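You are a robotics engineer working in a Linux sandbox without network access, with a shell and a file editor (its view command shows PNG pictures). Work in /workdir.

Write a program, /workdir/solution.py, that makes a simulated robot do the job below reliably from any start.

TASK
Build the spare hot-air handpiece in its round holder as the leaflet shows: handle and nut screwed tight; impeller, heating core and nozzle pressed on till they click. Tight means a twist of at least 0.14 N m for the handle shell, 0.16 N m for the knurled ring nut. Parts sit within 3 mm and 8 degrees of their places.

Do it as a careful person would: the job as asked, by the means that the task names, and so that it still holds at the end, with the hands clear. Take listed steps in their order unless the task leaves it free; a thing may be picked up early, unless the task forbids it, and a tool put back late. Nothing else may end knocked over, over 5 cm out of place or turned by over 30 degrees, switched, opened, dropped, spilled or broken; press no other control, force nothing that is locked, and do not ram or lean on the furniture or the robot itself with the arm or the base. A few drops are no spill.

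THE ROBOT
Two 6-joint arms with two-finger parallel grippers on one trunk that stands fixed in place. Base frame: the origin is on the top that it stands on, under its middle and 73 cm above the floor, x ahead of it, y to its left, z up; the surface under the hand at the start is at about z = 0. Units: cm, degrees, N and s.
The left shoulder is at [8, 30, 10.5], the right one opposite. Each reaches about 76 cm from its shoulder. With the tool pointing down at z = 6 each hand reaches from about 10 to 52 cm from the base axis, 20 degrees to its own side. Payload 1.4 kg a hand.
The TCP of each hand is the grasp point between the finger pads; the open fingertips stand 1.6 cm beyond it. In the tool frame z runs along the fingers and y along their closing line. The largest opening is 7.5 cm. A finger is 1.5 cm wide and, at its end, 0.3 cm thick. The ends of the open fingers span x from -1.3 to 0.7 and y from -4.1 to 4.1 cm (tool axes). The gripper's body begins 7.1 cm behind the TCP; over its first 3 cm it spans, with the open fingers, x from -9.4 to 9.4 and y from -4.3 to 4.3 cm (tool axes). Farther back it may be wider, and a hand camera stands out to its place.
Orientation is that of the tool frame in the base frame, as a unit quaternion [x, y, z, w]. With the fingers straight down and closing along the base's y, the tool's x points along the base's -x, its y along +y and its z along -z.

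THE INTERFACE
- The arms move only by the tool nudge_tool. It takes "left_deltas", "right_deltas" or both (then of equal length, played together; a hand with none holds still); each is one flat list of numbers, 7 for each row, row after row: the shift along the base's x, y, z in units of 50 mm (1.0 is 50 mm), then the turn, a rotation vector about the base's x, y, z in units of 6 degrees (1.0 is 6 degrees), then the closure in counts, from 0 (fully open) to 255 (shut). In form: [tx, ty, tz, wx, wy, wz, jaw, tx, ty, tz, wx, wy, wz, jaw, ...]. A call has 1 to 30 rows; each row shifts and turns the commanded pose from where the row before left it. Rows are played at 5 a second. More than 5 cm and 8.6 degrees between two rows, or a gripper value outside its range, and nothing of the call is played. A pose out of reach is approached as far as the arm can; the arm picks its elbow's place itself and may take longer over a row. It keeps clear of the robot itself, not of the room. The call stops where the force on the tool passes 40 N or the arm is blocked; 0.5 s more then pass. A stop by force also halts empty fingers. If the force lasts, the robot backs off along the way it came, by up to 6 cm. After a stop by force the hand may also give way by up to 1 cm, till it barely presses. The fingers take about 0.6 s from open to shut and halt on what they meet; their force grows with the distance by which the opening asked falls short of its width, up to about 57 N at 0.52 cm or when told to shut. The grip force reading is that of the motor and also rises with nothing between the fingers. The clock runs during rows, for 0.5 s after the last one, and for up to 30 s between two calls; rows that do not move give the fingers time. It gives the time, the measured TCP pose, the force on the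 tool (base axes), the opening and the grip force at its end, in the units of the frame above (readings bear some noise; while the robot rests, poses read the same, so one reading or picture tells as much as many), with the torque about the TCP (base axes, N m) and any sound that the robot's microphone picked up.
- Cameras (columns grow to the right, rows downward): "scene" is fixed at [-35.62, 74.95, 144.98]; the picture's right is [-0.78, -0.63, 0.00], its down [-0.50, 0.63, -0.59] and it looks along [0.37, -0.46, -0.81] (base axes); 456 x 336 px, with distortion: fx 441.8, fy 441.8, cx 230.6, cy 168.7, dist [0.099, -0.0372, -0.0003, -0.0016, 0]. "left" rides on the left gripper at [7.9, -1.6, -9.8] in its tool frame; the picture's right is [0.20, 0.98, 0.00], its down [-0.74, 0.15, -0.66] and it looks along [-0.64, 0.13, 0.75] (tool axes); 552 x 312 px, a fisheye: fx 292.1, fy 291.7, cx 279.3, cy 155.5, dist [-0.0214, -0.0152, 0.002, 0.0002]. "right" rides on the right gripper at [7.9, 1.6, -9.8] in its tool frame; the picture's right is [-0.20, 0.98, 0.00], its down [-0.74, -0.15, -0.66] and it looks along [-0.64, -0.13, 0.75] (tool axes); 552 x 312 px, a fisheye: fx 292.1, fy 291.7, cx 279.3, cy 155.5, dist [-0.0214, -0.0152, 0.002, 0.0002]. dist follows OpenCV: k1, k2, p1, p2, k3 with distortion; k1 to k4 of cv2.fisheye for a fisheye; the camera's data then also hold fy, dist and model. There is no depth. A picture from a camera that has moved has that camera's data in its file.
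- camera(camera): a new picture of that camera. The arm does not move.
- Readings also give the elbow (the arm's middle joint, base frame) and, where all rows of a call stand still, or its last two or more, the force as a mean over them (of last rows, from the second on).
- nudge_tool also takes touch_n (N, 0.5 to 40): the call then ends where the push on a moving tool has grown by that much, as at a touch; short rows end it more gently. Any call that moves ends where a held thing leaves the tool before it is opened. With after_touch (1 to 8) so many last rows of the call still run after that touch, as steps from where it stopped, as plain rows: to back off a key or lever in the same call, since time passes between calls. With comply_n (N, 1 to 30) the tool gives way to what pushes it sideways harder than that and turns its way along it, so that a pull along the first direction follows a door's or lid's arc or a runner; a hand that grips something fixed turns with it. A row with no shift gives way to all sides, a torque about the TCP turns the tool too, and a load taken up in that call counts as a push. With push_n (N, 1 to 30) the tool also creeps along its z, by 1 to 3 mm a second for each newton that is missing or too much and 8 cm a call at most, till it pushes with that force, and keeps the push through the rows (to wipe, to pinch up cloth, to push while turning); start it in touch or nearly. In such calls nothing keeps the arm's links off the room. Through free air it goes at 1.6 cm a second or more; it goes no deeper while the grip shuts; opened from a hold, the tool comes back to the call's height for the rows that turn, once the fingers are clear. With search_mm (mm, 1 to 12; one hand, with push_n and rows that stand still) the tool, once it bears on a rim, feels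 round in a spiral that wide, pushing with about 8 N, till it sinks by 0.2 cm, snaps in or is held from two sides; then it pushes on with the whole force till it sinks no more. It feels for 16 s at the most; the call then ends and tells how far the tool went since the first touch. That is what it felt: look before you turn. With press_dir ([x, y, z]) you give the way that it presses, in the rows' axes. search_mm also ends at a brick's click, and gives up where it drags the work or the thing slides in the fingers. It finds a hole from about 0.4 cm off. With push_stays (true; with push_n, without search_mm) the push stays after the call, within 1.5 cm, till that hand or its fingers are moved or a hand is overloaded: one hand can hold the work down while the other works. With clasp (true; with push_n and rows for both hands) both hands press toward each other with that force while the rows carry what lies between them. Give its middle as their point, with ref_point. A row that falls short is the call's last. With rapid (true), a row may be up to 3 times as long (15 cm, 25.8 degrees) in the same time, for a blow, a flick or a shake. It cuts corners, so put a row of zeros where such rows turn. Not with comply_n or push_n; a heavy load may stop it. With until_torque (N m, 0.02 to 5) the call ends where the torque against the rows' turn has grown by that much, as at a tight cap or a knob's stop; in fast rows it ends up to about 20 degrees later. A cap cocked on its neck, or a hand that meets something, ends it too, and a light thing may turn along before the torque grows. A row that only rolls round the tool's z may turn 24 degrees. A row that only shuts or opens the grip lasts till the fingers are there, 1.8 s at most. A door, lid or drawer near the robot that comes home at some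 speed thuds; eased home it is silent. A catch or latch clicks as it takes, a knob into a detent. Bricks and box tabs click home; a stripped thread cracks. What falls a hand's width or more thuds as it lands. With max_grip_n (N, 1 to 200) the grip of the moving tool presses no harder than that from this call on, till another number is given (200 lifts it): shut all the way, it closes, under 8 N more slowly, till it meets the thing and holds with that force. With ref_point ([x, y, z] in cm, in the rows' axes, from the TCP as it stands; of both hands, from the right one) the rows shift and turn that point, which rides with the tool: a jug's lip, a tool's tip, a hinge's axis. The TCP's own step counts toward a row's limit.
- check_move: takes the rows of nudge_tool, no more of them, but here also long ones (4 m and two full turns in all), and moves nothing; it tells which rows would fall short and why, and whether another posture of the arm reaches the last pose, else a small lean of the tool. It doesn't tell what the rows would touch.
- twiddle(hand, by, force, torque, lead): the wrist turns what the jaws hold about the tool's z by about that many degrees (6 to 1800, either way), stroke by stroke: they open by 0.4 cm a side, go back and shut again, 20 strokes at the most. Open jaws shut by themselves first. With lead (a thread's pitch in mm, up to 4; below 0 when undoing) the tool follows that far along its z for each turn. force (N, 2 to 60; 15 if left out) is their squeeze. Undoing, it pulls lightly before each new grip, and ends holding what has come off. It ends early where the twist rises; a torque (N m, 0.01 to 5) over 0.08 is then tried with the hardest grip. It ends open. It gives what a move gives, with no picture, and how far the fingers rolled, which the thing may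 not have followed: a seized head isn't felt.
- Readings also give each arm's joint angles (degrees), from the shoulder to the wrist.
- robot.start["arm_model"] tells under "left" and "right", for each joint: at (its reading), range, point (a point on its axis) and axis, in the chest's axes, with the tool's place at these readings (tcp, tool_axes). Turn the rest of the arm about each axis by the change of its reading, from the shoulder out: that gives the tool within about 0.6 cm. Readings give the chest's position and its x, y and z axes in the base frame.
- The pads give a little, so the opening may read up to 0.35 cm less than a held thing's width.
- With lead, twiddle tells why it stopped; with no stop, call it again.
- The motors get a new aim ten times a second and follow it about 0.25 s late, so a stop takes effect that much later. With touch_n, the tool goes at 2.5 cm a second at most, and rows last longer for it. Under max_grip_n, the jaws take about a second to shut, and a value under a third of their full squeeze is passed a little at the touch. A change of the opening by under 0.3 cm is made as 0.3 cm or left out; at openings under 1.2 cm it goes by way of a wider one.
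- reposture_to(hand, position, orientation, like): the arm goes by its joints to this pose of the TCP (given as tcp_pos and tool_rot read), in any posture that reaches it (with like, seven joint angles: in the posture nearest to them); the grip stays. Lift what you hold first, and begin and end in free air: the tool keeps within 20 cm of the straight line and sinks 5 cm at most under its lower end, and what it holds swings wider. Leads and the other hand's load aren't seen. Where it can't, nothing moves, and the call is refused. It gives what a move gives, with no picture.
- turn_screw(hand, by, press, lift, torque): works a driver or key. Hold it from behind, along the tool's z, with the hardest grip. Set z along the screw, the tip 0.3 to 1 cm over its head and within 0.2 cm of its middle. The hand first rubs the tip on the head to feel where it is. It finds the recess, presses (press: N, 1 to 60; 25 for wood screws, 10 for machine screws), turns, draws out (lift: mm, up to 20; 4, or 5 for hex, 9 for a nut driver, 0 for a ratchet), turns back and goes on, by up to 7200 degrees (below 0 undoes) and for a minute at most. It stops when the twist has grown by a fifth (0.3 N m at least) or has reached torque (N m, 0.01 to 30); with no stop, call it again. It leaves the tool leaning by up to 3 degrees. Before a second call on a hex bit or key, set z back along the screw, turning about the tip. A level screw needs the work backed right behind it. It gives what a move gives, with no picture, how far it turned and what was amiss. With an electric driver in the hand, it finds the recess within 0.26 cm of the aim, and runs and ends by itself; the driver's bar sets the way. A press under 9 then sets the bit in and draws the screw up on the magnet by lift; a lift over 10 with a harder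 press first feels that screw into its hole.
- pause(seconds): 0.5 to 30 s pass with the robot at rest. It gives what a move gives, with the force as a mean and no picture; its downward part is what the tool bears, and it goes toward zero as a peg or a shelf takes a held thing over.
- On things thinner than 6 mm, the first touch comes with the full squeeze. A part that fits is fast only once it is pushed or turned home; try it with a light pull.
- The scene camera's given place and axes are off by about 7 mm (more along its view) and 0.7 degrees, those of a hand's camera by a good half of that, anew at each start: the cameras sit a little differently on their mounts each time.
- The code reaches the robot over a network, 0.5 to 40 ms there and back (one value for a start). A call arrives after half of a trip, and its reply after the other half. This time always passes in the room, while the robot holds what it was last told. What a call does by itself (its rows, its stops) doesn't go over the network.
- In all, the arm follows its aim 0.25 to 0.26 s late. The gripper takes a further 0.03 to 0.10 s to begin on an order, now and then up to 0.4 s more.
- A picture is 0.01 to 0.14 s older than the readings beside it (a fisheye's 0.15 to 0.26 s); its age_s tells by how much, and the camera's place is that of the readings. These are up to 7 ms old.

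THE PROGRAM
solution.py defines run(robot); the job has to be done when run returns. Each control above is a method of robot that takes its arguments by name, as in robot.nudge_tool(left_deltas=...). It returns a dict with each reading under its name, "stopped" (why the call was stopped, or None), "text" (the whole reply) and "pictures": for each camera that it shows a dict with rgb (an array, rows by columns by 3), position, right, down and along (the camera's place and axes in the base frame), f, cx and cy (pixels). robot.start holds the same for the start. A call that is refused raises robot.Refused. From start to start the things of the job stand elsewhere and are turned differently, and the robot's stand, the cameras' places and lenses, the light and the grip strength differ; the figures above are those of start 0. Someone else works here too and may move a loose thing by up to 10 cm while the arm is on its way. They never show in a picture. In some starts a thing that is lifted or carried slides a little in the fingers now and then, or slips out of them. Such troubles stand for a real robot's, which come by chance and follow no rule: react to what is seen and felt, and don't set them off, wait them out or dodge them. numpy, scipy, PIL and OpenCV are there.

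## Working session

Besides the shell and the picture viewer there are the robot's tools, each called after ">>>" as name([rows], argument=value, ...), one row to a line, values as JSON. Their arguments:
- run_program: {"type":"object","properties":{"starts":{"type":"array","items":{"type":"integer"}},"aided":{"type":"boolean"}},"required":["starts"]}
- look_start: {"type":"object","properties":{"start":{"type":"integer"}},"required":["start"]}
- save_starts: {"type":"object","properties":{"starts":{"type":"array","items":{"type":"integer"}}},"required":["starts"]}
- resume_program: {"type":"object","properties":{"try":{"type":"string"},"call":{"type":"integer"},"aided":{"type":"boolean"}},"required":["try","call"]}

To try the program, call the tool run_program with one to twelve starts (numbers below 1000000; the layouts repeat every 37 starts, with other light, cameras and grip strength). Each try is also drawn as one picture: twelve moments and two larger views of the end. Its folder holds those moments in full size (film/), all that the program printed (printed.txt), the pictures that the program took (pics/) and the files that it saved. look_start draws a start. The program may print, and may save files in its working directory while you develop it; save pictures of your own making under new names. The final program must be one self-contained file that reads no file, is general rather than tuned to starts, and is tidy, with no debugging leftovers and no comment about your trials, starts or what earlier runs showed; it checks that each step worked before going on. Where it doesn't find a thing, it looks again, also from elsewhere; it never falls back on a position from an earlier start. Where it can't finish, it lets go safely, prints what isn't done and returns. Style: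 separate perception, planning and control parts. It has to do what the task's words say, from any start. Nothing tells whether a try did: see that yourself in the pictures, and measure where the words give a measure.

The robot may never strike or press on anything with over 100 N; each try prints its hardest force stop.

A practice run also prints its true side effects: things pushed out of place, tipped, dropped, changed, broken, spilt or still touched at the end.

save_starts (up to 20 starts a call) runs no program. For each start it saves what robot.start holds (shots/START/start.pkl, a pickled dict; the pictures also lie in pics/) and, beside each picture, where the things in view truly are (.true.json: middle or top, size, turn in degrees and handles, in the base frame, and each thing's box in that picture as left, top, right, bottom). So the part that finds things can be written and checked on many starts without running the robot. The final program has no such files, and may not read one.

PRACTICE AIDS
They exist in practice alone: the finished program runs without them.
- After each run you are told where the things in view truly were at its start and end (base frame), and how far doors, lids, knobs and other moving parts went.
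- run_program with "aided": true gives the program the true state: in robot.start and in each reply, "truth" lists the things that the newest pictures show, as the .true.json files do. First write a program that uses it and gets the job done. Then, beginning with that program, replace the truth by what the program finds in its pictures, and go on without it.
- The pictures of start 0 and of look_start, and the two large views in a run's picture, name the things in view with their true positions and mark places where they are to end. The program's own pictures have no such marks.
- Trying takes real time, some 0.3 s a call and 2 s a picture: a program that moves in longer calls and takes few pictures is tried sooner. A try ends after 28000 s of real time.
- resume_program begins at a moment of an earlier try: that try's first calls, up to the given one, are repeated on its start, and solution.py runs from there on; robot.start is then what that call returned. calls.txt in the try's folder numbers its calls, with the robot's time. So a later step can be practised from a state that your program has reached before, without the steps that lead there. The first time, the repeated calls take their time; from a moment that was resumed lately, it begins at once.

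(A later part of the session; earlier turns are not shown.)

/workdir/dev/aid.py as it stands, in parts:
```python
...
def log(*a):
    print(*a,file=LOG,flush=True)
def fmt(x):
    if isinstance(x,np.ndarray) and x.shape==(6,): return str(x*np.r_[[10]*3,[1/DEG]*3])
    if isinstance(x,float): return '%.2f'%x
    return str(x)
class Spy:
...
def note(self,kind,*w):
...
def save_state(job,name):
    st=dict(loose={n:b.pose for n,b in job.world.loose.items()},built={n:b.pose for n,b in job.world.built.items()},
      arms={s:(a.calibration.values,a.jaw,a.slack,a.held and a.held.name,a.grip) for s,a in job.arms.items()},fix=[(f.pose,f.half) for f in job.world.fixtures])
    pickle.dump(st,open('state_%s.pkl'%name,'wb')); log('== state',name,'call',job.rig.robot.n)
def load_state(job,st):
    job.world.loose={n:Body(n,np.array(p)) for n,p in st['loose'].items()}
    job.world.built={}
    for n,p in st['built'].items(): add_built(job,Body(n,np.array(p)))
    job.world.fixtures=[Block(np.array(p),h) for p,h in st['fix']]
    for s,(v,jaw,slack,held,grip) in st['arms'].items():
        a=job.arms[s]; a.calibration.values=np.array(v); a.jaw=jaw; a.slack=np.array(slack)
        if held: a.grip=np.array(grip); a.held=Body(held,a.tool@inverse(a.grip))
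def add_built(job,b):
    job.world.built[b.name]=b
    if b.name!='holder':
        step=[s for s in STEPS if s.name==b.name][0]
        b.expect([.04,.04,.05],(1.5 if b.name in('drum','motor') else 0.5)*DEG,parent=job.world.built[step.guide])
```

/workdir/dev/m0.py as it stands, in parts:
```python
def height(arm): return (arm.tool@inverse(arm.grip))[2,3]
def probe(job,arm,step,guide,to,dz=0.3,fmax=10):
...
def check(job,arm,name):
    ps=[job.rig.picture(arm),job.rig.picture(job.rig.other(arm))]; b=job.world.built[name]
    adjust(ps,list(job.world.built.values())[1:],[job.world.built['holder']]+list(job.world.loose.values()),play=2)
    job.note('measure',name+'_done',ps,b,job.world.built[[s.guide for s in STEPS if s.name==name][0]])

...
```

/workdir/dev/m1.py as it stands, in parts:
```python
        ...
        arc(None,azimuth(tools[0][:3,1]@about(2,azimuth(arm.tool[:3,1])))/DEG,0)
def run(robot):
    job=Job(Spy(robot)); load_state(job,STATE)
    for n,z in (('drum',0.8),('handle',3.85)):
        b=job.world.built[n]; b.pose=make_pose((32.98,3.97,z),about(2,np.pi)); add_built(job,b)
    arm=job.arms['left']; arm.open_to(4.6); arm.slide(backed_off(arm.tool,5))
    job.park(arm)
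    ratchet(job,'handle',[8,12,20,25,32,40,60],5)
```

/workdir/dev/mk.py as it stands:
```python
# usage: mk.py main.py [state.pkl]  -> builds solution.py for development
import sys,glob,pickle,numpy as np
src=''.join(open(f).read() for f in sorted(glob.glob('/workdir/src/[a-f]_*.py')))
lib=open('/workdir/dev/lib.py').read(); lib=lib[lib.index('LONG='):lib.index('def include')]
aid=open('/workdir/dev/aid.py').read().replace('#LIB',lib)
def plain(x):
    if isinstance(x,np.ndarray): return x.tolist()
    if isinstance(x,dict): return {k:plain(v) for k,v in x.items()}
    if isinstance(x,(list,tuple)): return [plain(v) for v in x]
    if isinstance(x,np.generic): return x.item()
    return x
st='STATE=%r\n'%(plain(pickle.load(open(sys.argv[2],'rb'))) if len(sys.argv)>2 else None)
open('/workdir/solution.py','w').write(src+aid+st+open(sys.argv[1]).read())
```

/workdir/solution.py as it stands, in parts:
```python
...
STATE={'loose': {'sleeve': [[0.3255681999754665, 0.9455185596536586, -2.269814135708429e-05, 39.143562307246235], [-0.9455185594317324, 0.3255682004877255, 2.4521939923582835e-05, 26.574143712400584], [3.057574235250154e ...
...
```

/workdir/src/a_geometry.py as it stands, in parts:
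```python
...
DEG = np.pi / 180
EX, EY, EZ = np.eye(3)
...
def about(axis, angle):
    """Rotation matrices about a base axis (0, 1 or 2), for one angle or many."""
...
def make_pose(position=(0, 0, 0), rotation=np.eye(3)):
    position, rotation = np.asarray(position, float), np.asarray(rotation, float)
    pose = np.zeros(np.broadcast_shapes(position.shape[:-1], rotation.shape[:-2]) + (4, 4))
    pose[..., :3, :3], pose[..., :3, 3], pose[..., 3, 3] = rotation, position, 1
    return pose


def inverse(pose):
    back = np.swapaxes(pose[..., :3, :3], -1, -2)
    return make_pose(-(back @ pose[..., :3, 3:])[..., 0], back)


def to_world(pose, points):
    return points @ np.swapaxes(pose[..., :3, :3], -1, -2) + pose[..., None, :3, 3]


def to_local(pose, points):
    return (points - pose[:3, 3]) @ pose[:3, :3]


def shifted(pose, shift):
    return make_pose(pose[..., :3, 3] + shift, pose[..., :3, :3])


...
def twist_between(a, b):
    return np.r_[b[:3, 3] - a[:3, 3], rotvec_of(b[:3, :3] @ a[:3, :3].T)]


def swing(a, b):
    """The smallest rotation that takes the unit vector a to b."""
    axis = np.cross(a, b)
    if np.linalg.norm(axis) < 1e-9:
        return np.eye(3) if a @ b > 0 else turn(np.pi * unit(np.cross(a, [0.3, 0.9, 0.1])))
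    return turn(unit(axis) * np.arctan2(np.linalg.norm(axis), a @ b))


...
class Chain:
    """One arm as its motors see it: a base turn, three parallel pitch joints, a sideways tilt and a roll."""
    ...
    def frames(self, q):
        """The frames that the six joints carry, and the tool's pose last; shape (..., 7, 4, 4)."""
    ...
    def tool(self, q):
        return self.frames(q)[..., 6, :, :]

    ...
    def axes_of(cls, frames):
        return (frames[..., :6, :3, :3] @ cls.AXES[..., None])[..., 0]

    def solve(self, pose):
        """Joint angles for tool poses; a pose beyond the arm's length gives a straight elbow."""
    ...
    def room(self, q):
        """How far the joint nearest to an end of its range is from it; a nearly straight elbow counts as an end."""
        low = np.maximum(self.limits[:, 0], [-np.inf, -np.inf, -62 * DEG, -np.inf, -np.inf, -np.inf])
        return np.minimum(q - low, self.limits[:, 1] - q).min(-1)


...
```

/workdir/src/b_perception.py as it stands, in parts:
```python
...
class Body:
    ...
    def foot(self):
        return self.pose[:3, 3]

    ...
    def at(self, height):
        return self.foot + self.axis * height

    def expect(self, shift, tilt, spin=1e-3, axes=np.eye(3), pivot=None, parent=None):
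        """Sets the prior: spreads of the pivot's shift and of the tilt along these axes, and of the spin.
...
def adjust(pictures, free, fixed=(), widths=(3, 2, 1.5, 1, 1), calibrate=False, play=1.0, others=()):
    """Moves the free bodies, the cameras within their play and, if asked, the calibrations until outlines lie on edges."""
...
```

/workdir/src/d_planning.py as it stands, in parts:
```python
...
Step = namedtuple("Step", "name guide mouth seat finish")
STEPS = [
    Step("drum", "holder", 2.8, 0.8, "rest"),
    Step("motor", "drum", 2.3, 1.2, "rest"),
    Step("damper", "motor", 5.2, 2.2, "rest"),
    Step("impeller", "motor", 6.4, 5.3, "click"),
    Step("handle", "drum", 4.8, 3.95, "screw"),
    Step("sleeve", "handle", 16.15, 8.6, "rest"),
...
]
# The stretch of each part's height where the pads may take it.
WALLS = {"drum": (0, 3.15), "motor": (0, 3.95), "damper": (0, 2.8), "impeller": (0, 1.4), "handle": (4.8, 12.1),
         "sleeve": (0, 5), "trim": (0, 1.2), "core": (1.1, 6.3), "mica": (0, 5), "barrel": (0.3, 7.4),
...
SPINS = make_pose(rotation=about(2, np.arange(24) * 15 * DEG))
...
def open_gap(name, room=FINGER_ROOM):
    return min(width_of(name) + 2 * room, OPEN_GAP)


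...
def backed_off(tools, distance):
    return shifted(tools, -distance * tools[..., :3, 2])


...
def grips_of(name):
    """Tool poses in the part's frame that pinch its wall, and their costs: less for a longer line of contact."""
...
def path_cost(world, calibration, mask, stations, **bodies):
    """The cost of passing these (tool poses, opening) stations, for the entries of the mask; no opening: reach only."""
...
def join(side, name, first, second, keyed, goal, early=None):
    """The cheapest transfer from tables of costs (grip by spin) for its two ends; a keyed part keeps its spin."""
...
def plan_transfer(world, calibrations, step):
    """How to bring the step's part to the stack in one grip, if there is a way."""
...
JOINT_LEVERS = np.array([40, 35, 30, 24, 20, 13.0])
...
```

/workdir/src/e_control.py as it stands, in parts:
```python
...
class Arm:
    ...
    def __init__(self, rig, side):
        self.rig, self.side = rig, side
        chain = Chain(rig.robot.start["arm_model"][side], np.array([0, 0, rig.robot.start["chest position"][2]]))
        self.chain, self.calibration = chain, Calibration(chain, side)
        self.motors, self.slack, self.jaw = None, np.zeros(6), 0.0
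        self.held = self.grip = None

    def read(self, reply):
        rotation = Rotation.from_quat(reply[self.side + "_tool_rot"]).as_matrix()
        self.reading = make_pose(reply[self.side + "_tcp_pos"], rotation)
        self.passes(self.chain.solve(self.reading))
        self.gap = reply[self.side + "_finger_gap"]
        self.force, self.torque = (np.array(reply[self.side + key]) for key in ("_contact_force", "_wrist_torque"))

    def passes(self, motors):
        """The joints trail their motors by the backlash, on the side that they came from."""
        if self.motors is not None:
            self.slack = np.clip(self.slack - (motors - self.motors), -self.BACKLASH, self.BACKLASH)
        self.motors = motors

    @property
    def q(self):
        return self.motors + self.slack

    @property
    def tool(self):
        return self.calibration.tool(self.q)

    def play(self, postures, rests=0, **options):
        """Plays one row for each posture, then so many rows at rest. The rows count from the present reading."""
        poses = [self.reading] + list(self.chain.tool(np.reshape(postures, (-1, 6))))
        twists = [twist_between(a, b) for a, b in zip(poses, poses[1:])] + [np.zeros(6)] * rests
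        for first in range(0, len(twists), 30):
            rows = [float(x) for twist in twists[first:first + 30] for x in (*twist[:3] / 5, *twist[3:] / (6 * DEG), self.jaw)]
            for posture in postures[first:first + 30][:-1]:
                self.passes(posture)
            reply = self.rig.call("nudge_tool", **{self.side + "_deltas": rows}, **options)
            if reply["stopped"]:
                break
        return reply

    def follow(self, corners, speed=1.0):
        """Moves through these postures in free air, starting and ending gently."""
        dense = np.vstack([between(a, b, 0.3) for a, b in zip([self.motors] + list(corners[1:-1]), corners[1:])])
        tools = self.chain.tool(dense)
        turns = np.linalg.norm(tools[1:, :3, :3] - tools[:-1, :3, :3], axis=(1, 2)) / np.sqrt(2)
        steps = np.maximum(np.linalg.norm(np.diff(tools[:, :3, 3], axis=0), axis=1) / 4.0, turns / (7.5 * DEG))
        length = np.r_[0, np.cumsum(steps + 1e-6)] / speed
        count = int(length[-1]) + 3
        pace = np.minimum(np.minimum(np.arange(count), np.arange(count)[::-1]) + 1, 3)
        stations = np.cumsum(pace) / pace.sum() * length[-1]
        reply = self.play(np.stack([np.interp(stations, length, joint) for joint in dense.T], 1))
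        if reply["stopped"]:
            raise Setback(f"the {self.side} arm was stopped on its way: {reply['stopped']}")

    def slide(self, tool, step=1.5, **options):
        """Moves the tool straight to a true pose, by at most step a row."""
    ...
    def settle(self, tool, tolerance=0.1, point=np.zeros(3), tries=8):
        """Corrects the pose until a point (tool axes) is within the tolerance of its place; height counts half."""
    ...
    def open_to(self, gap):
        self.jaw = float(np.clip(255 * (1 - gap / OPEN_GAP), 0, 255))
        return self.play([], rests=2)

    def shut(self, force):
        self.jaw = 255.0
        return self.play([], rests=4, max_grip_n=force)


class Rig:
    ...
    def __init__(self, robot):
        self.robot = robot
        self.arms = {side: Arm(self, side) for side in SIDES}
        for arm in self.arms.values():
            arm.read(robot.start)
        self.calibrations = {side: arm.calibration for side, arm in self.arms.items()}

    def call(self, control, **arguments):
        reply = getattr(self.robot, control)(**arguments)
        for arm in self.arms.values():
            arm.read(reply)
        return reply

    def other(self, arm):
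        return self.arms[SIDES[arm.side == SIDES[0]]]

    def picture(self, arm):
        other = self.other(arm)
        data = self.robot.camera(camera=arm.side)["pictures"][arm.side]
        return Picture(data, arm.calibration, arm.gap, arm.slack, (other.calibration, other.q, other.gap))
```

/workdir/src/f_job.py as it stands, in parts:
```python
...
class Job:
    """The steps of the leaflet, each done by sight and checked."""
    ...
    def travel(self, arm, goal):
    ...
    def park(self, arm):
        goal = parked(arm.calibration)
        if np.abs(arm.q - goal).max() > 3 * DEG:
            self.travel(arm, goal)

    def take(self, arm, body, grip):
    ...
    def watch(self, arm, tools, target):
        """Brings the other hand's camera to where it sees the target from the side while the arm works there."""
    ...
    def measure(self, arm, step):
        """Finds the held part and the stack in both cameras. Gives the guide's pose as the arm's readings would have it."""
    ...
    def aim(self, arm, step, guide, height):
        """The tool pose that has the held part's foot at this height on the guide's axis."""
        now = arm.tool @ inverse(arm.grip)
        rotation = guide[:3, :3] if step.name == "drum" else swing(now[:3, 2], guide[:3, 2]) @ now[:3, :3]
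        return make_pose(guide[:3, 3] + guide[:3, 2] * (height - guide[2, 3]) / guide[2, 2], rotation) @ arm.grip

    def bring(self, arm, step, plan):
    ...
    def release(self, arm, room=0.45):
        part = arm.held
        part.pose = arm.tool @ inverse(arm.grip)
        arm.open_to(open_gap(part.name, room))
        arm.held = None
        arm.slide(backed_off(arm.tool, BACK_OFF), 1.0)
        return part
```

View /workdir/start0/pics/000_scene.png

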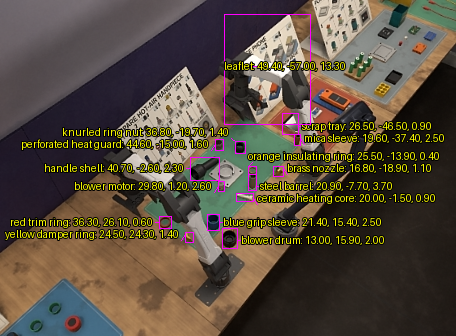

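```bash
cd /workdir; python3 - <<'E'
s=open('src/d_planning.py').read()
a=s.index('    Step("handle"'); b=s.index(']\n# The stretch')
s=s[:a]+'''    Step("handle", "drum", 4.8, 3.85, "screw"),
    Step("sleeve", "handle", 16.05, 8.5, "rest"),
    Step("trim", "handle", 16.05, 13.5, "rest"),
    Step("core", "handle", 16.95, 16.05, "click"),
    Step("mica", "core", 22.45, 17.05, "rest"),
    Step("barrel", "mica", 22.05, 16.05, "rest"),
    Step("insulator", "barrel", 23.45, 16.25, "rest"),
    Step("nut", "barrel", 23.45, 14.85, "screw"),
    Step("guard", "barrel", 23.45, 17.55, "rest"),
    Step("nozzle", "barrel", 23.45, 22.25, "click"),
'''+s[b:]
open('src/d_planning.py','w').write(s)
s=open('dev/m0.py').read()
open('dev/m0.py','w').write(s+'''
def add_built(job,b):
    job.world.built[b.name]=b
    if b.name!='holder':
        step=[s for s in STEPS if s.name==b.name][0]
        b.expect([.03,.03,.05],0.25*DEG,parent=job.world.built[step.guide])
def truths(job,names):
    t=job.rig.robot.truth
    return ' | '.join('%s %s foot %.2f tilt %s yaw %s'%(n,t[n]['centre'],t[n]['centre'][2]-t[n]['size'][2]/2,t[n]['tilt'],t[n]['yaw']) for n in names)
def fetch(job,step):
    plan=plan_transfer(job.world,job.rig.calibrations,step)
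    log('PLAN',step.name,plan.cost,plan.side,'early',plan.early,'grip',plan.grip[:3,3],plan.grip[:3,2],'goal z',(plan.goal@plan.grip)[:3,2])
    arm=job.arms[plan.side]
    job.park(job.rig.other(arm))
    job.take(arm,job.world.loose[step.name],plan.grip)
    guide=job.bring(arm,step,plan)
    return arm,plan,guide
def finish(job,arm,step,z=None):
    part=job.release(arm)
    g=job.world.built[step.guide]
    part.pose=make_pose(np.r_[g.foot[:2],step.seat if z is None else z]); add_built(job,part)
    check(job,arm,step.name); log('TRUTH',truths(job,[step.name,step.guide]))
    save_state(job,step.name)
''')
open('dev/m2.py','w').write('''
def run(robot):
    job=Job(Spy(robot)); load_state(job,STATE)
    for s in STEPS[:5]:
        b=job.world.built[s.name]; b.pose=make_pose((33.0,3.98,s.seat),about(2,np.pi)); add_built(job,b)
    arm=job.arms['left']; arm.open_to(4.6); arm.slide(backed_off(arm.tool,5))
    for step in STEPS[5:7]:
        arm,plan,guide=fetch(job,step)
        probe(job,arm,step,guide,step.seat+plan.early-0.3,0.6,8)
        finish(job,arm,step)
    step=STEPS[7]
    arm,plan,guide=fetch(job,step)
    save_state(job,'over_core')
    probe(job,arm,step,guide,step.seat,0.25,4)
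    for f in (10,16,22,28):
        r=arm.play([],rests=10,push_n=f,press_dir=[0,0,-1])
        log('push',f,'foot',(arm.tool@inverse(arm.grip))[:3,3],arm.force,arm.torque,r['text'][-300:].replace('\\n',' / '))
        job.rig.picture(job.rig.other(arm)); log(truths(job,['core','handle']))
        if 'heard' in r['text']: break
    finish(job,arm,step)
''')
E
cat dev/m0.py dev/m2.py > /tmp/m.py; python3 dev/mk.py /tmp/m.py runs/013_start1/state_handle.pkl
```

```text
(no output)
```

>>> resume_program(try="014_start1", call=487, aided=true)

```text
start 1: the program crashed; ended at 826 s after 169 calls; force stops 0; side effects: hg handle is still touched; picture: runs/015_start1/film.png
truly, at the start (base frame, cm): blower drum middle [22.8, -4.5, 2.0], turned -167.0 degrees; blower motor middle [20.3, 18.9, 2.6], turned 133.0 degrees; yellow damper ring middle [35.9, 35.8, 1.4], turned -161.0 degrees; blue grip sleeve middle [39.1, 26.5, 2.5], turned 19.0 degrees; red trim ring middle [46.1, 10.6, 0.6], turned -169.0 degrees; mica sleeve middle [28.7, 11.5, 2.5], turned 84.0 degrees; steel barrel middle [34.4, -15.0, 3.7], turned -25.0 degrees; orange insulating ring middle [34.9, -7.2, 0.4], turned -152.0 degrees; perforated heat guard middle [12.8, -12.2, 1.6], turned 102.0 degrees; white impeller middle [40.9, -7.0, 0.7], turned -80.0 degrees; handle shell middle [20.6, 8.2, 2.3], turned -29.0 degrees; ceramic heating core middle [40.9, 13.0, 0.9], turned 89.0 degrees; knurled ring nut middle [42.1, -16.1, 1.4], turned 54.0 degrees; brass nozzle middle [20.9, -18.0, 1.1], turned 23.0 degrees; scrap tray middle [26.5, -36.5, 0.9], turned -90.0 degrees; leaflet middle [49.4, -47.0, 13.3], turned -90.0 degrees
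truly, at the end (base frame, cm): blower drum middle [32.1, 3.9, 3.3], turned -90.0 degrees; blue grip sleeve middle [34.1, 3.0, 11.2], turned -15.0 degrees; red trim ring middle [34.5, 2.7, 14.2], turned 179.0 degrees; mica sleeve middle [28.7, 11.5, 2.5], turned 84.0 degrees; steel barrel middle [34.4, -15.0, 3.7], turned -25.0 degrees; orange insulating ring middle [34.9, -7.2, 0.4], turned -152.0 degrees; perforated heat guard middle [12.8, -12.2, 1.6], turned 102.0 degrees; handle shell middle [34.0, 3.1, 10.6], turned 48.0 degrees; ceramic heating core middle [35.0, 2.1, 19.5], turned 136.0 degrees; knurled ring nut middle [42.1, -16.1, 1.4], turned 54.0 degrees; leaflet middle [61.1, 2.4, 13.3], turned -87.0 degrees; scrap tray middle [26.5, -36.5, 0.9], turned -90.0 degrees; new blue charging board middle [23.0, -47.5, 1.8], turned -90.0 degrees; white rest block middle [23.0, -47.5, 0.7], turned -90.0 degrees
Traceback (most recent call last):
  File "solution.py", line 1486, in run
    finish(job,arm,step)
    ~~~~~~^^^^^^^^^^^^^^
  File "solution.py", line 1462, in finish
    part=job.release(arm)
  File "solution.py", line 1312, in release
    arm.slide(backed_off(arm.tool, BACK_OFF), 1.0)
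    ~~~~~~~~~^^^^^^^^^^^^^^^^^^^^^^^^^^^^^^^^^^^^^
  File "solution.py", line 1167, in slide
    raise Setback(f"a pose is out of the {self.side} arm's reach")
<run_path>.Setback: a pose is out of the left arm's reach
```

```bash
cd /workdir; cut -c1-260 runs/015_start1/log.txt
```

```text
PLAN sleeve 0.5270593971296653 left early 0.0 grip [-0.4  -0.7   4.38] [ 0.32  0.56 -0.77] goal z [ 0.45 -0.45 -0.77]
6 t=648 take sleeve est [39.11 26.58 -0.  ] tilt 0.0 err [ 0.1   0.81 -0.02] mm tilt_true 0 moved [-0.34  0.07 -0.05  0.   -0.01  0.  ] play [-0.48 -0.68  0.31 -0.16 -0.09 -0.01] sup 0.58
19 t=661 gripped 4.12 4.24 [-0.64 -1.57 -1.22 -0.04  0.11  0.02]
24 t=669 measure sleeve est [33.22  3.87 18.75] tilt 0.1 err [ 0.18 -0.26  0.5 ] mm tilt_true 1 | handle est [33.01  4.02  3.75] tilt 0.3 err [ 0.35 -0.72 -1.04] mm tilt_true 0 | rel [ -1.44   1.66 150.04] ang 0.2 play [-1.03  0.29  0.52 -0.02 -0.14  0.18] [ 1
34 t=675 measure sleeve est [33.1   4.02 16.43] tilt 0.5 err [-0.01 -0.96  1.26] mm tilt_true 1 | handle est [33.02  4.01  3.8 ] tilt 0.3 err [ 0.57 -1.01 -0.52] mm tilt_true 0 | rel [ -0.08  -0.37 126.29] ang 0.4 play [-0.66 -0.42  0.14  0.22 -0.27  0.08] [ 0
    want 15.70 foot z 15.95 lat [-0.46  0.35] F [ 0.2 -0.1  0.3] T [0.03 0.02 0.03] gap 4.12
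    want 15.10 foot z 15.03 lat [-0.32 -0.14] F [ 0.9  0.6 -0.7] T [0.02 0.03 0.  ] gap 4.12
    want 14.50 foot z 14.40 lat [-0.58 -0.61] F [ 0.2  0.4 -0.4] T [ 0.    0.01 -0.03] gap 4.12
    want 13.90 foot z 13.82 lat [-0.24 -0.66] F [ 0.6 -1.1  0.5] T [0.05 0.03 0.  ] gap 4.12
    want 13.30 foot z 13.11 lat [ 0.15 -0.33] F [-0.6  0.4 -1.4] T [ 0.    0.01 -0.06] gap 4.12
    want 12.70 foot z 12.56 lat [ 0.07 -0.4 ] F [0.3 0.3 0.9] T [ 0.04  0.02 -0.01] gap 4.12
    want 12.10 foot z 12.06 lat [-0.43 -0.69] F [1.1 0.1 0.7] T [0.02 0.   0.02] gap 4.12
    want 11.50 foot z 11.40 lat [-0.16 -0.31] F [0.1 0.5 1.2] T [ 0.04  0.03 -0.05] gap 4.12
    want 10.90 foot z 10.87 lat [ 0.05 -0.28] F [ 0.1 -0.7  0.7] T [0.03 0.   0.  ] gap 4.12
    want 10.30 foot z 10.34 lat [-0.12 -0.17] F [0.  0.1 1.3] T [ 0.05 -0.01 -0.02] gap 4.12
    want 9.70 foot z 9.87 lat [-0.23 -0.31] F [ 0.1 -0.1  0.5] T [0.03 0.05 0.01] gap 4.12
    want 9.10 foot z 9.28 lat [ 0.23 -0.2 ] F [0.2 1.  0.1] T [0.02 0.   0.02] gap 4.12
    want 8.50 foot z 8.63 lat [0.15 0.26] F [ 0.   0.2 -0.1] T [ 0.02  0.01 -0.03] gap 4.12
    want 8.20 foot z 8.43 lat [-0.24  1.13] F [-0.2  2.   3.1] T [ 0.13  0.09 -0.02] gap 4.12
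    want 8.20 foot z 8.36 lat [-1.24  2.28] F [0.2 1.3 4.9] T [ 0.14  0.06 -0.01] gap 4.12
    want 8.20 foot z 8.34 lat [-1.97  2.78] F [-3.1  2.   5.3] T [0.07 0.04 0.  ] gap 4.12
    want 8.20 foot z 8.32 lat [-2.25  3.25] F [-3.2  3.1  6.1] T [0.13 0.03 0.04] gap 4.12
    want 8.20 foot z 8.28 lat [-2.59  2.98] F [-3.1  2.6  8.6] T [0.15 0.09 0.05] gap 4.12
59 t=704 measure sleeve est [33.04  4.03  8.48] tilt 0.1 err [-0.63  0.27  0.83] mm tilt_true 0 | handle est [33.02  4.03  3.75] tilt 0.2 err [-0.66  0.1  -1.01] mm tilt_true 0 | rel [-0.06 -0.17 47.34] ang 0.1 play [-0.26 -0.34 -1.89 -0.02 -0.01  0.03] [-0.7 
TRUTH sleeve [33.1, 4.0, 10.9] foot 8.40 tilt 0 yaw -15.0 | handle [33.1, 4.0, 10.4] foot 3.85 tilt 0 yaw 48.0
== state sleeve call 59
PLAN trim 3.48964675420238 left early 0.0 grip [0.12 0.12 2.28] [-0.24 -0.24 -0.94] goal z [ 0.24 -0.24 -0.94]
63 t=711 take trim est [46.06 10.6   0.01] tilt 0.4 err [-0.48 -0.03  0.07] mm tilt_true 0 moved [-0.34 -0.19 -0.03 -0.12 -0.35  0.  ] play [-1.96 -0.22  0.85  0.13 -0.24 -0.27] sup 0.57
72 t=722 gripped 4.41 4.40 [ 1.   -0.79  2.7  -0.1  -0.47 -0.03]
77 t=730 measure trim est [33.26  3.96 18.22] tilt 1.0 err [ 1.5  -0.34  0.25] mm tilt_true 1 | handle est [33.04  4.    3.79] tilt 0.3 err [-0.33  0.03 -0.57] mm tilt_true 0 | rel [ -1.51   0.53 144.33] ang 1.2 play [ 0.23 -0.26  0.2   0.01 -0.02  0.03] [ 0.1
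89 t=738 measure trim est [33.    4.08 16.61] tilt 0.7 err [ 0.04 -0.22  0.08] mm tilt_true 1 | handle est [33.02  4.01  3.78] tilt 0.2 err [-0.52  0.25 -0.73] mm tilt_true 0 | rel [  0.76  -0.43 128.31] ang 0.5 play [-0.21  0.01 -0.34  0.14  0.04  0.09] [-0.2
    want 15.79 foot z 15.51 lat [-0.25 -0.66] F [ 1.2 -1.6  0.9] T [0.02 0.04 0.03] gap 4.41
    want 15.19 foot z 14.91 lat [-1.33  0.14] F [ 0.5 -0.9  0.3] T [ 0.    0.01 -0.02] gap 4.41
    want 14.59 foot z 14.48 lat [-0.81 -0.44] F [ 1.3 -0.7  0.5] T [-0.01  0.02  0.01] gap 4.41
    want 13.99 foot z 13.81 lat [ 0.09 -0.18] F [ 1.2 -1.1  0. ] T [ 0.03  0.   -0.03] gap 4.41
    want 13.39 foot z 13.46 lat [-0.08 -0.53] F [-0.1  0.4 -0.8] T [ 0.    0.   -0.02] gap 4.41
    want 13.20 foot z 13.43 lat [-0.91  0.24] F [-0.6 -0.1  4.1] T [0.06 0.01 0.01] gap 4.41
    want 13.20 foot z 13.38 lat [-0.66  0.79] F [-1.3  1.5  5.3] T [0.07 0.01 0.  ] gap 4.41
    want 13.20 foot z 13.33 lat [-0.54  1.14] F [-0.1  1.4  7.7] T [ 0.05  0.08 -0.02] gap 4.41
    want 13.20 foot z 13.30 lat [-0.61  1.5 ] F [-1.9  1.1 10.5] T [ 0.05  0.01 -0.01] gap 4.41
110 t=758 measure trim est [33.1   4.   13.47] tilt 0.3 err [ 0.02 -0.07  0.71] mm tilt_true 0 | handle est [33.05  3.99  3.75] tilt 0.3 err [-0.17 -0.22 -1.03] mm tilt_true 0 | rel [ 0.01 -0.25 97.24] ang 0.1 play [-0.04 -0.8  -1.4   0.04  0.    0.05] [-0.04 
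TRUTH trim [33.1, 4.0, 14.0] foot 13.40 tilt 0 yaw 179.0 | handle [33.1, 4.0, 10.4] foot 3.85 tilt 0 yaw 48.0
== state trim call 110
PLAN core 1.1247752608923232 left early 0.0 grip [-1.23  0.    3.35] [ 0.98  0.   -0.17] goal z [ 0.7  -0.7  -0.17]
114 t=769 take core est [40.86  9.8   1.06] tilt 93.9 err [ 0.31 -0.11 -0.58] mm tilt_true 94 moved [-0.21 -0.03 -0.02  0.12  0.01  0.25] play [-0.47 -0.71  0.35  0.12 -0.19 -0.11] sup 0.74
128 t=782 gripped 1.29 1.40 [-1.62  0.12 -0.55  0.16 -0.03 -0.01]
133 t=793 measure core est [33.19  3.75 18.28] tilt 0.8 err [-0.3  -0.11  0.82] mm tilt_true 1 | handle est [33.05  3.98  3.81] tilt 0.1 err [-0.41 -0.16 -0.35] mm tilt_true 0 | rel [ -1.19   2.37 144.68] ang 0.8 play [-0.03 -0.3  -0.07 -0.11  0.   -0.03] [-0.
148 t=803 measure core est [33.02  4.   17.33] tilt 0.4 err [ 0.18 -0.21  0.35] mm tilt_true 0 | handle est [33.04  3.98  3.8 ] tilt 0.2 err [-0.32 -0.28 -0.53] mm tilt_true 0 | rel [  0.78  -0.36 135.37] ang 0.4 play [ 0.3  -0.45 -0.31 -0.05 -0.19 -0.02] [-0.
== state over_core call 154
    want 16.94 foot z 16.79 lat [0.64 0.56] F [-0.3  0.5  0.6] T [ 0.07 -0.01  0.  ] gap 1.27
    want 16.69 foot z 16.64 lat [0.05 0.58] F [0.7 0.1 0.2] T [0.04 0.03 0.02] gap 1.27
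    want 16.44 foot z 16.62 lat [-0.96  0.84] F [0.1 0.8 1.4] T [0.04 0.08 0.03] gap 1.27
    want 16.19 foot z 16.62 lat [-1.07  1.19] F [-1.1  1.8  0.2] T [0.   0.01 0.01] gap 1.27
    want 16.05 foot z 16.38 lat [-0.02  0.1 ] F [ 0.6 -0.7 -0.1] T [-0.06 -0.1   0.01] gap 1.27
    want 16.05 foot z 16.10 lat [ 0.79 -0.53] F [ 0.  -1.4  1.1] T [0.05 0.   0.02] gap 1.27
push 10 foot [33.79  3.37 16.17] [-1.4  1.1  4.4] [0.06 0.02 0.01] ight_joint angles: [49.1, -31.6, 0.0, 125.7, 33.3, 84.7, -25.1] / right_elbow: [-1.71, -38.92, 32.99] / left joints allow a turn about the tool's z of: [120.0, -110.0] / chest position: [-0.01,
core [33.6, 3.5, 19.6] foot 16.40 tilt 6 yaw 135.0 | handle [33.5, 3.6, 10.5] foot 3.95 tilt 4 yaw 48.0
push 16 foot [34.74  2.37 16.14] [-2.1  0.7  8.6] [0.09 0.07 0.02] int angles: [49.1, -31.6, 0.0, 125.7, 33.3, 84.7, -25.1] / right_elbow: [-1.71, -38.92, 32.99] / left joints allow a turn about the tool's z of: [120.0, -110.0] / chest position: [-0.01, 0.0, 1
core [34.2, 2.9, 19.6] foot 16.40 tilt 6 yaw 135.0 | handle [33.8, 3.2, 10.6] foot 4.05 tilt 8 yaw 48.0
   [call 165 nudge_tool] {'push_n': 22, 'press_dir': [0, 0, -1]} STOP: stopped in row 10 (left hand): the arm was blocked; the commanded pose is now the measured one | stopped in row 10 (left hand): the arm was blocked; the commanded pose is now the measured o
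push 22 foot [35.72  1.42 16.7 ] [-1.6  1.4  3. ] [0.17 0.09 0.04] 33.01] / left joints allow a turn about the tool's z of: [80.0, -70.0] / chest position: [-0.01, 0.0, 10.51] / chest axes: [[1.0, 0.0, 0.0], [0.0, 1.0, 0.0], [0.0, 0.0, 1.0]] / stops so far: 2,
core [34.6, 2.5, 19.7] foot 16.50 tilt 4 yaw 135.0 | handle [34.0, 3.1, 10.6] foot 4.05 tilt 9 yaw 48.0
   [call 167 nudge_tool] {'push_n': 28, 'press_dir': [0, 0, -1]} STOP: None | left hand out of reach, approached as far as the arm can: row 6 (row 6: joint 4 at its end (1 is at the shoulder); short by 0.0 cm and 0.0 degrees)
push 28 foot [35.96  1.13 16.75] [-3.   1.9 10. ] [0.3  0.33 0.05] t_joint angles: [49.0, -31.6, 0.0, 125.7, 33.3, 84.7, -25.1] / right_elbow: [-1.81, -38.89, 33.01] / left joints allow a turn about the tool's z of: [10.0, 0.0] / chest position: [-0.01, 0.0, 1
core [34.6, 2.5, 19.6] foot 16.40 tilt 4 yaw 135.0 | handle [34.0, 3.1, 10.6] foot 4.05 tilt 9 yaw 48.0
```

View /workdir/runs/015_start1/film.png

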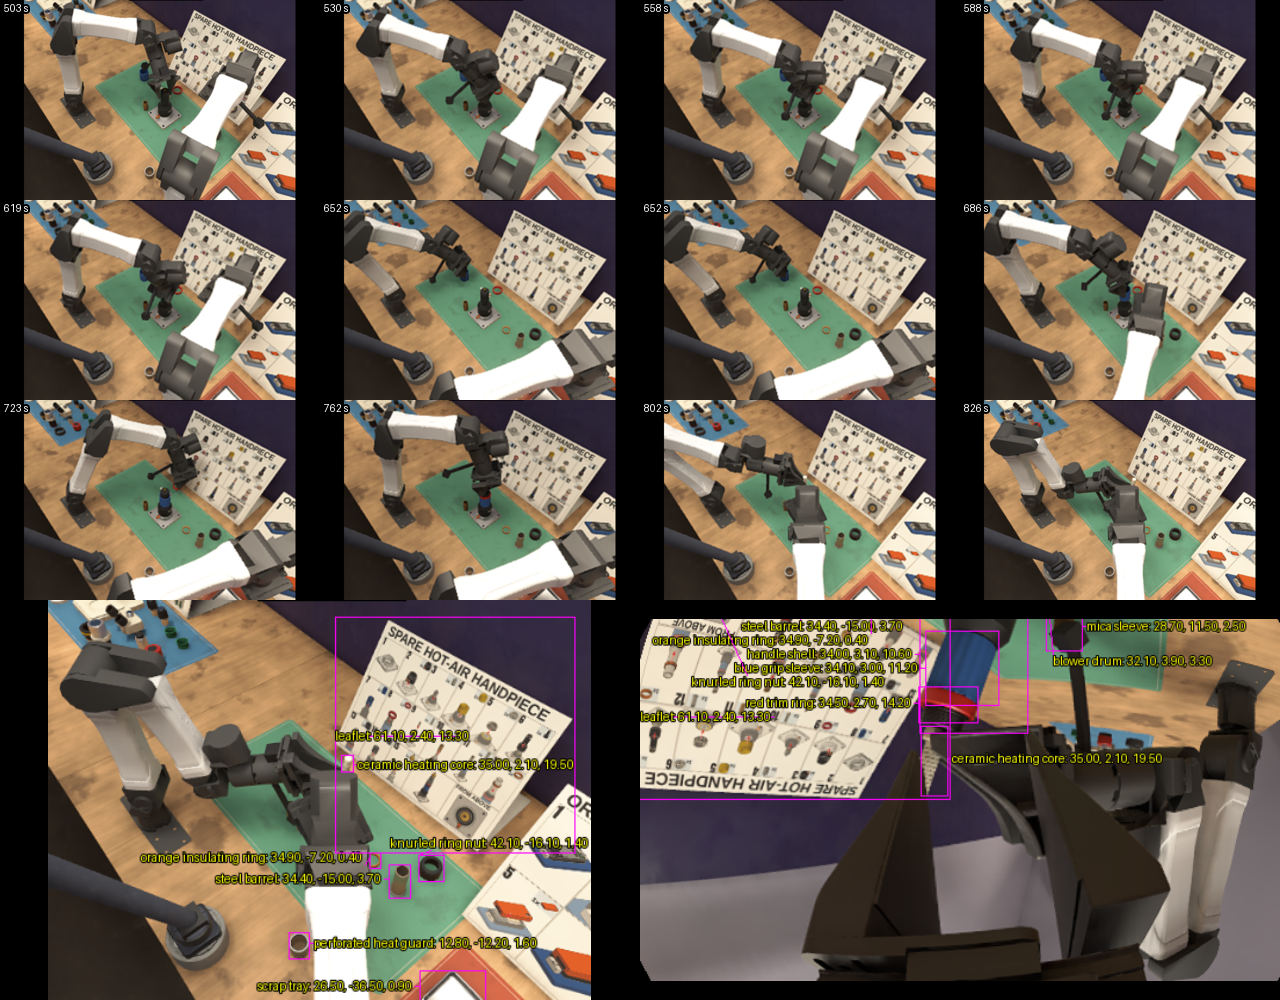

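```bash
cd /workdir; python3 - <<'E'
s=open('src/e_control.py').read()
a=s.index('    def play(self'); b=s.index('    def follow(self')
s=s[:a]+'''    @property
    def lead(self):
        """How far the command is ahead of the motors: the joints are springs, so this is what pushes."""
        return self.command - self.motors

    def play(self, postures, rests=0, **options):
        """Plays one row for each posture, keeping the lead, then so many rows at rest."""
        commands = np.vstack([self.command, np.reshape(postures, (-1, 6)) + self.lead])
        commands = np.vstack([commands] + [commands[-1]] * rests)
        poses = self.chain.tool(commands)
        twists = [twist_between(a, b) for a, b in zip(poses, poses[1:])]
        for first in range(0, len(twists), 30):
            rows = [float(x) for twist in twists[first:first + 30] for x in (*twist[:3] / 5, *twist[3:] / (6 * DEG), self.jaw)]
            for posture in postures[first:first + 30][:-1]:
                self.passes(posture)
            reply = self.rig.call("nudge_tool", **{self.side + "_deltas": rows}, **options)
            self.command = self.motors if reply["stopped"] else commands[min(first + 30, len(twists))]
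            if reply["stopped"]:
                break
        return reply

'''+s[b:]
s=s.replace('''            arm.read(robot.start)
''','''            arm.read(robot.start)
            arm.command = arm.motors
''')
s=s.replace("self.motors, self.slack, self.jaw = None, np.zeros(6), 0.0","self.motors, self.command, self.slack, self.jaw = None, None, np.zeros(6), 0.0")
open('src/e_control.py','w').write(s)
s=open('dev/m0.py').read()
open('dev/m0.py','w').write(s+'''
KP=np.array([80,80,80,10,10,10.])*100
def joint_levers(cal,q,point,direction):
    fr=cal.frames(q)
    return (np.cross(point[...,None,:]-fr[...,:6,:3,3],direction)*Chain.axes_of(fr)).sum(-1)
def torques(arm):
    fr=arm.chain.frames(arm.motors); ax=Chain.axes_of(fr)
    return (np.cross(fr[6,:3,3]-fr[:6,:3,3],arm.force)*ax).sum(-1)+ax@arm.torque*100
def plan_press(world,cals,body):
    grips,gc=grips_of(body.name); tools=body.pose@SPINS@grips[:,None]; gap=open_gap(body.name,0.55); plans=[]
    for side,cal in cals.items():
        st=[(shifted(tools,-0.5*EZ),gap),(backed_off(tools,2),gap),(backed_off(tools,3.5),gap)]
        c=path_cost(world,cal,tools[...,2,2]<-0.2,st,without=[body.name],extra=[body])
        q=cal.solve(tools); lv=joint_levers(cal,q,body.middle,-EZ)
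        soft=(lv**2/KP).sum(-1)
        tot=c+gc[:,None]+25*soft+np.where(cal.chain.room(q+25*lv/KP)>DEG,0,np.inf)
        g,k=np.unravel_index(tot.argmin(),tot.shape); plans.append((tot[g,k],side,SPINS[k]@grips[g],soft[g,k]))
    return min(plans,key=lambda p:p[0])
def lower(job,arm,step,guide,to,dz=0.3,fmax=3):
    free=arm.lead.copy()
    for _ in range(40):
        h=height(arm); arm.slide(job.aim(arm,step,guide,max(h-dz,to-0.1)),rests=2)
        lv=joint_levers(arm.calibration,arm.q,(arm.tool@inverse(arm.grip))[:3,3],-EZ)
        f=(arm.lead-free)@lv/(lv**2/KP).sum()
        log('    foot z %.2f lat %s F %s lead %s f %.1f'%(height(arm),to_local(guide,(arm.tool@inverse(arm.grip))[:3,3])[:2]*10,arm.force,(arm.lead-free)/DEG,f))
        if f>fmax or height(arm)<to+0.03: break
    return free
def unload(arm,free):
    d=free-arm.lead; n=int(np.linalg.norm(d*JOINT_LEVERS)/1.5)+1
    arm.play(arm.motors+d*np.linspace(0,1,n+1)[1:,None],rests=2)
def press(job,name,fmax=34,df=3):
    b=job.world.built[name]; cost,side,grip,soft=plan_press(job.world,job.rig.calibrations,b); arm=job.arms[side]
    tool=b.pose@grip; log('PRESS',cost,side,'soft %.2f cm/N'%soft,tool[:3,2],tool[:3,3],arm.calibration.solve(tool)/DEG)
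    job.park(job.rig.other(arm))
    arm.open_to(open_gap(name,0.55)); job.travel(arm,arm.calibration.solve(backed_off(tool,3.5)))
    job.watch(arm,[tool,backed_off(tool,3.5)],b.at(0.5))
    ps=[job.rig.picture(arm),job.rig.picture(job.rig.other(arm))]
    b.expect([.05,.05,.3],3*DEG,parent=b.parent)
    adjust(ps,list(job.world.built.values())[1:],[job.world.built['holder']],play=2); job.note('measure',name+'_rest',ps,b,b.parent)
    tool=arm.tool@inverse(ps[0].tool)@make_pose(b.foot,swing(b.axis,EZ)@b.pose[:3,:3])@grip
    arm.slide(backed_off(tool,0.5)); arm.settle(tool,0.06); arm.shut(50)
    free=arm.lead.copy(); t0=arm.tool; pt=to_local(t0,b.middle); rows=[]
    save_state(job,'hold_'+name)
    for f in np.arange(df,fmax,df):
        now=arm.tool; lv=joint_levers(arm.calibration,arm.q,to_world(now,pt)[0],-EZ)
        dz=(to_world(now,pt)-to_world(t0,pt))[0,2]
        want=arm.calibration.solve(shifted(t0,dz*EZ))-arm.calibration.solve(now)
        d=0.7*want+df*lv/KP
        r=arm.play(arm.motors+d*np.array([.5,1])[:,None],rests=3)
        job.rig.picture(job.rig.other(arm))
        log('  f %.0f move %s F %s lead %s tau %s'%(f,fmt(np.r_[(to_world(arm.tool,pt)-to_world(t0,pt))[0],twist_between(t0,arm.tool)[3:]]),arm.force,(arm.lead-free)/DEG,torques(arm)/100),truths(job,[name,'handle']))
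        if 'heard' in r['text'] or r['stopped']: break
    if not r['stopped']: unload(arm,free)
    log('  unloaded',fmt(twist_between(t0,arm.tool)),arm.force)
    arm.open_to(open_gap(name,0.55)); log('  opened',fmt(twist_between(t0,arm.tool))); arm.slide(backed_off(arm.tool,3.5))
    check(job,arm,name); log(truths(job,[name,'handle']))
''')
open('dev/m2.py','w').write('''
def run(robot):
    job=Job(Spy(robot)); load_state(job,STATE)
    step=STEPS[7]; arm=job.arms['left']
    guide=job.measure(arm,step); arm.settle(job.aim(arm,step,guide,step.mouth+0.25),0.04,inverse(arm.grip)[:3,3])
    free=lower(job,arm,step,guide,step.seat+0.3)
    unload(arm,free)
    finish(job,arm,step,16.4)
    press(job,'core')
    b=job.world.built['core']; b.pose[2,3]=step.seat; add_built(job,b); save_state(job,'core_pressed')
''')
E
cat dev/m0.py dev/m2.py > /tmp/m.py; python3 dev/mk.py /tmp/m.py runs/015_start1/state_over_core.pkl; sed -n '641,642p' runs/015_start1/calls.txt
```

```text
641 807.6 s nudge_tool
642 809.0 s nudge_tool
```

>>> resume_program(try="015_start1", call=641, aided=true)

```text
start 1: the program ran to its end; ended at 849 s after 44 calls; force stops 0; side effects: none; picture: runs/016_start1/film.png
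truly, at the start (base frame, cm): blower drum middle [22.8, -4.5, 2.0], turned -167.0 degrees; blower motor middle [20.3, 18.9, 2.6], turned 133.0 degrees; yellow damper ring middle [35.9, 35.8, 1.4], turned -161.0 degrees; blue grip sleeve middle [39.1, 26.5, 2.5], turned 19.0 degrees; red trim ring middle [46.1, 10.6, 0.6], turned -169.0 degrees; mica sleeve middle [28.7, 11.5, 2.5], turned 84.0 degrees; steel barrel middle [34.4, -15.0, 3.7], turned -25.0 degrees; orange insulating ring middle [34.9, -7.2, 0.4], turned -152.0 degrees; perforated heat guard middle [12.8, -12.2, 1.6], turned 102.0 degrees; white impeller middle [40.9, -7.0, 0.7], turned -80.0 degrees; handle shell middle [20.6, 8.2, 2.3], turned -29.0 degrees; ceramic heating core middle [40.9, 13.0, 0.9], turned 89.0 degrees; knurled ring nut middle [42.1, -16.1, 1.4], turned 54.0 degrees; brass nozzle middle [20.9, -18.0, 1.1], turned 23.0 degrees; scrap tray middle [26.5, -36.5, 0.9], turned -90.0 degrees; leaflet middle [49.4, -47.0, 13.3], turned -90.0 degrees
truly, at the end (base frame, cm): blower drum middle [32.1, 4.0, 2.8], turned -89.0 degrees; blue grip sleeve middle [33.1, 4.0, 10.9], turned -15.0 degrees; red trim ring middle [33.1, 4.0, 14.0], turned 179.0 degrees; mica sleeve middle [28.7, 11.5, 2.5], turned 84.0 degrees; steel barrel middle [34.4, -15.0, 3.7], turned -25.0 degrees; orange insulating ring middle [34.9, -7.2, 0.4], turned -152.0 degrees; perforated heat guard middle [12.8, -12.2, 1.6], turned 102.0 degrees; handle shell middle [33.1, 4.0, 10.4], turned 48.0 degrees; ceramic heating core middle [33.1, 4.0, 19.2], turned 134.0 degrees; knurled ring nut middle [42.1, -16.1, 1.4], turned 54.0 degrees; brass nozzle middle [20.9, -18.0, 1.1], turned 23.0 degrees; scrap tray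 middle [26.5, -36.5, 0.9], turned -90.0 degrees; leaflet middle [61.1, 2.4, 13.3], turned -87.0 degrees; new blue charging board middle [23.0, -47.5, 1.8], turned -90.0 degrees; white rest block middle [23.0, -47.5, 0.7], turned -90.0 degrees; leaflet middle [49.4, -47.0, 13.3], turned -90.0 degrees
```

```bash
cd /workdir; cut -c1-330 runs/016_start1/log.txt
```

```text
2 t=808 measure core est [32.92  4.16 17.23] tilt 0.9 err [ 0.68 -0.4   0.25] mm tilt_true 1 | handle est [33.04  3.98  3.79] tilt 0.3 err [-0.31 -0.42 -0.58] mm tilt_true 0 | rel [  1.84  -2.29 134.32] ang 0.6 play [-0.21 -0.36 -0.16 -0.13 -0.22 -0.05] [ 0.29  0.16  0.24  0.11  0.16 -0.04]
    foot z 16.94 lat [-0.08  0.26] F [-0.6  0.5 -0.4] lead [ 0.1  -0.13  0.54 -0.63 -0.06  0.25] f 0.1
    foot z 16.51 lat [ 0.5  -0.16] F [-0.1 -0.7  0.3] lead [ 0.12 -0.12  0.4  -0.67 -0.26  0.33] f -0.0
    foot z 16.37 lat [-0.2   0.59] F [-0.1  0.5  0.4] lead [ 0.15 -0.17  0.6  -0.69 -0.35  0.38] f 0.1
18 t=821 measure core est [33.14  4.01 16.25] tilt 0.3 err [0.5  0.07 0.5 ] mm tilt_true 0 | handle est [33.06  3.99  3.75] tilt 0.5 err [ 0.19 -0.19 -0.98] mm tilt_true 0 | rel [  0.4   -0.32 124.98] ang 0.3 play [ 0.13 -0.47 -0.73 -0.02 -0.14 -0.05] [-0.22 -0.47  0.76  0.07 -0.01 -0.02]
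TRUTH core [33.1, 4.0, 19.4] foot 16.20 tilt 0 yaw 134.0 | handle [33.1, 4.0, 10.4] foot 3.85 tilt 0 yaw 48.0
== state core call 18
PRESS 8.890719538059798 left soft 0.27 cm/N [ 0.24 -0.24 -0.94] [33.03  4.13 19.63] [-44.42  14.65 -19.31 -18.21  -0.74   2.45]
24 t=833 measure core est [33.07  4.   16.19] tilt 0.3 err [-0.1   0.07 -0.07] mm tilt_true 0 | handle est [33.05  4.    3.75] tilt 0.3 err [-0.24 -0.07 -0.96] mm tilt_true 0 | rel [  0.29  -0.13 124.39] ang 0.2 play [-0.2   0.27  0.07  0.01 -0.03  0.01] [-0.1  -1.27  0.8   0.03 -0.01 -0.14]
== state hold_core call 27
  f 3 move [ 0.34 -0.13 -0.27  0.19  0.11 -0.09] F [0.  1.5 2.5] lead [ 0.02  0.46  0.94  0.36 -0.11  0.11] tau [ 0.39 -0.97 -0.53  0.15  0.14 -0.04] core [33.1, 4.0, 19.3] foot 16.10 tilt 0 yaw 134.0 | handle [33.1, 4.0, 10.4] foot 3.85 tilt 0 yaw 48.0
  f 6 move [ 0.03  0.24 -0.83  0.26  0.17 -0.01] F [0.4 1.2 6.8] lead [ 0.09  1.05  1.65  0.97 -0.17  0.11] tau [ 0.39 -2.46 -1.87 -0.19  0.14 -0.08] core [33.1, 4.0, 19.3] foot 16.10 tilt 0 yaw 134.0 | handle [33.1, 4.0, 10.4] foot 3.85 tilt 0 yaw 48.0
  f 9 move [-0.01  0.1  -1.55  0.18  0.17  0.02] F [ 1.1  0.  10.1] lead [-0.01  1.69  2.25  1.62 -0.11  0.09] tau [ 0.28 -3.54 -3.07 -0.71  0.1  -0.04] core [33.1, 3.9, 19.3] foot 16.10 tilt 0 yaw 134.0 | handle [33.1, 4.0, 10.4] foot 3.85 tilt 0 yaw 48.0
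  f 12 move [-0.72  0.   -1.96  0.22  0.06  0.  ] F [ 0.5  0.9 11.7] lead [ 0.21  2.45  2.76  2.28 -0.35  0.  ] tau [ 0.37 -4.17 -3.34 -0.5   0.1  -0.02] core [33.1, 3.9, 19.3] foot 16.10 tilt 0 yaw 134.0 | handle [33.1, 4.0, 10.4] foot 3.85 tilt 0 yaw 48.0
  f 15 move [-1.05 -0.03 -2.46  0.21  0.16 -0.1 ] F [ 0.2  0.5 14.3] lead [ 0.19  3.16  3.33  2.85 -0.29  0.01] tau [ 0.18 -5.1  -4.11 -0.66  0.06 -0.03] core [33.1, 3.9, 19.3] foot 16.10 tilt 0 yaw 134.0 | handle [33.1, 4.0, 10.4] foot 3.85 tilt 0 yaw 48.0
   [call 38 nudge_tool] {} STOP: None | heard: snap
  f 18 move [-1.95  0.38 -3.87  0.08  0.21 -0.07] F [ 0.2 -0.1 17.1] lead [ 0.21  4.22  3.22  3.82 -0.22 -0.06] tau [ 0.05 -5.99 -4.95 -0.84 -0.09  0.06] core [33.0, 4.0, 19.2] foot 16.00 tilt 0 yaw 134.0 | handle [33.0, 4.0, 10.4] foot 3.85 tilt 0 yaw 48.0
  unloaded [-0.85 -0.32 -1.09 -0.21 -0.22  0.04] [ 0.7 -0.2  3.1]
  opened [-0.76 -0.33 -1.09 -0.19 -0.24 -0.02]
44 t=849 measure core est [33.08  4.01 16.09] tilt 0.4 err [-0.01  0.01  0.93] mm tilt_true 0 | handle est [33.05  4.01  3.77] tilt 0.4 err [-0.14  0.01 -0.81] mm tilt_true 0 | rel [  0.41  -0.21 123.24] ang 0.1 play [ 0.54  0.36 -0.31  0.01 -0.    0.25] [-0.19 -0.8   0.84  0.11 -0.01 -0.06]
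core [33.1, 4.0, 19.2] foot 16.00 tilt 0 yaw 134.0 | handle [33.1, 4.0, 10.4] foot 3.85 tilt 0 yaw 48.0
== state core_pressed call 44
```

```bash
cd /workdir; sed -i 's/16.05, 8.5, "rest"/16.05, 8.4, "rest"/; s/16.05, 13.5, "rest"/16.05, 13.4, "rest"/' src/d_planning.py
cat > dev/m2.py <<'E'

def run(robot):
    job=Job(Spy(robot)); load_state(job,STATE)
    for step in STEPS[8:12]:
        arm,plan,guide=fetch(job,step)
        save_state(job,'over_'+step.name)
        free=lower(job,arm,step,guide,step.seat+plan.early-(0.3 if plan.early==0 else 0),0.7,3)
        unload(arm,free)
        finish(job,arm,step,height(arm) if step.name=='nut' else None)
E
cat dev/m0.py dev/m2.py > /tmp/m.py; python3 dev/mk.py /tmp/m.py runs/016_start1/state_core_pressed.pkl; tail -1 runs/016_start1/calls.txt
```

```text
685 849.2 s camera
```

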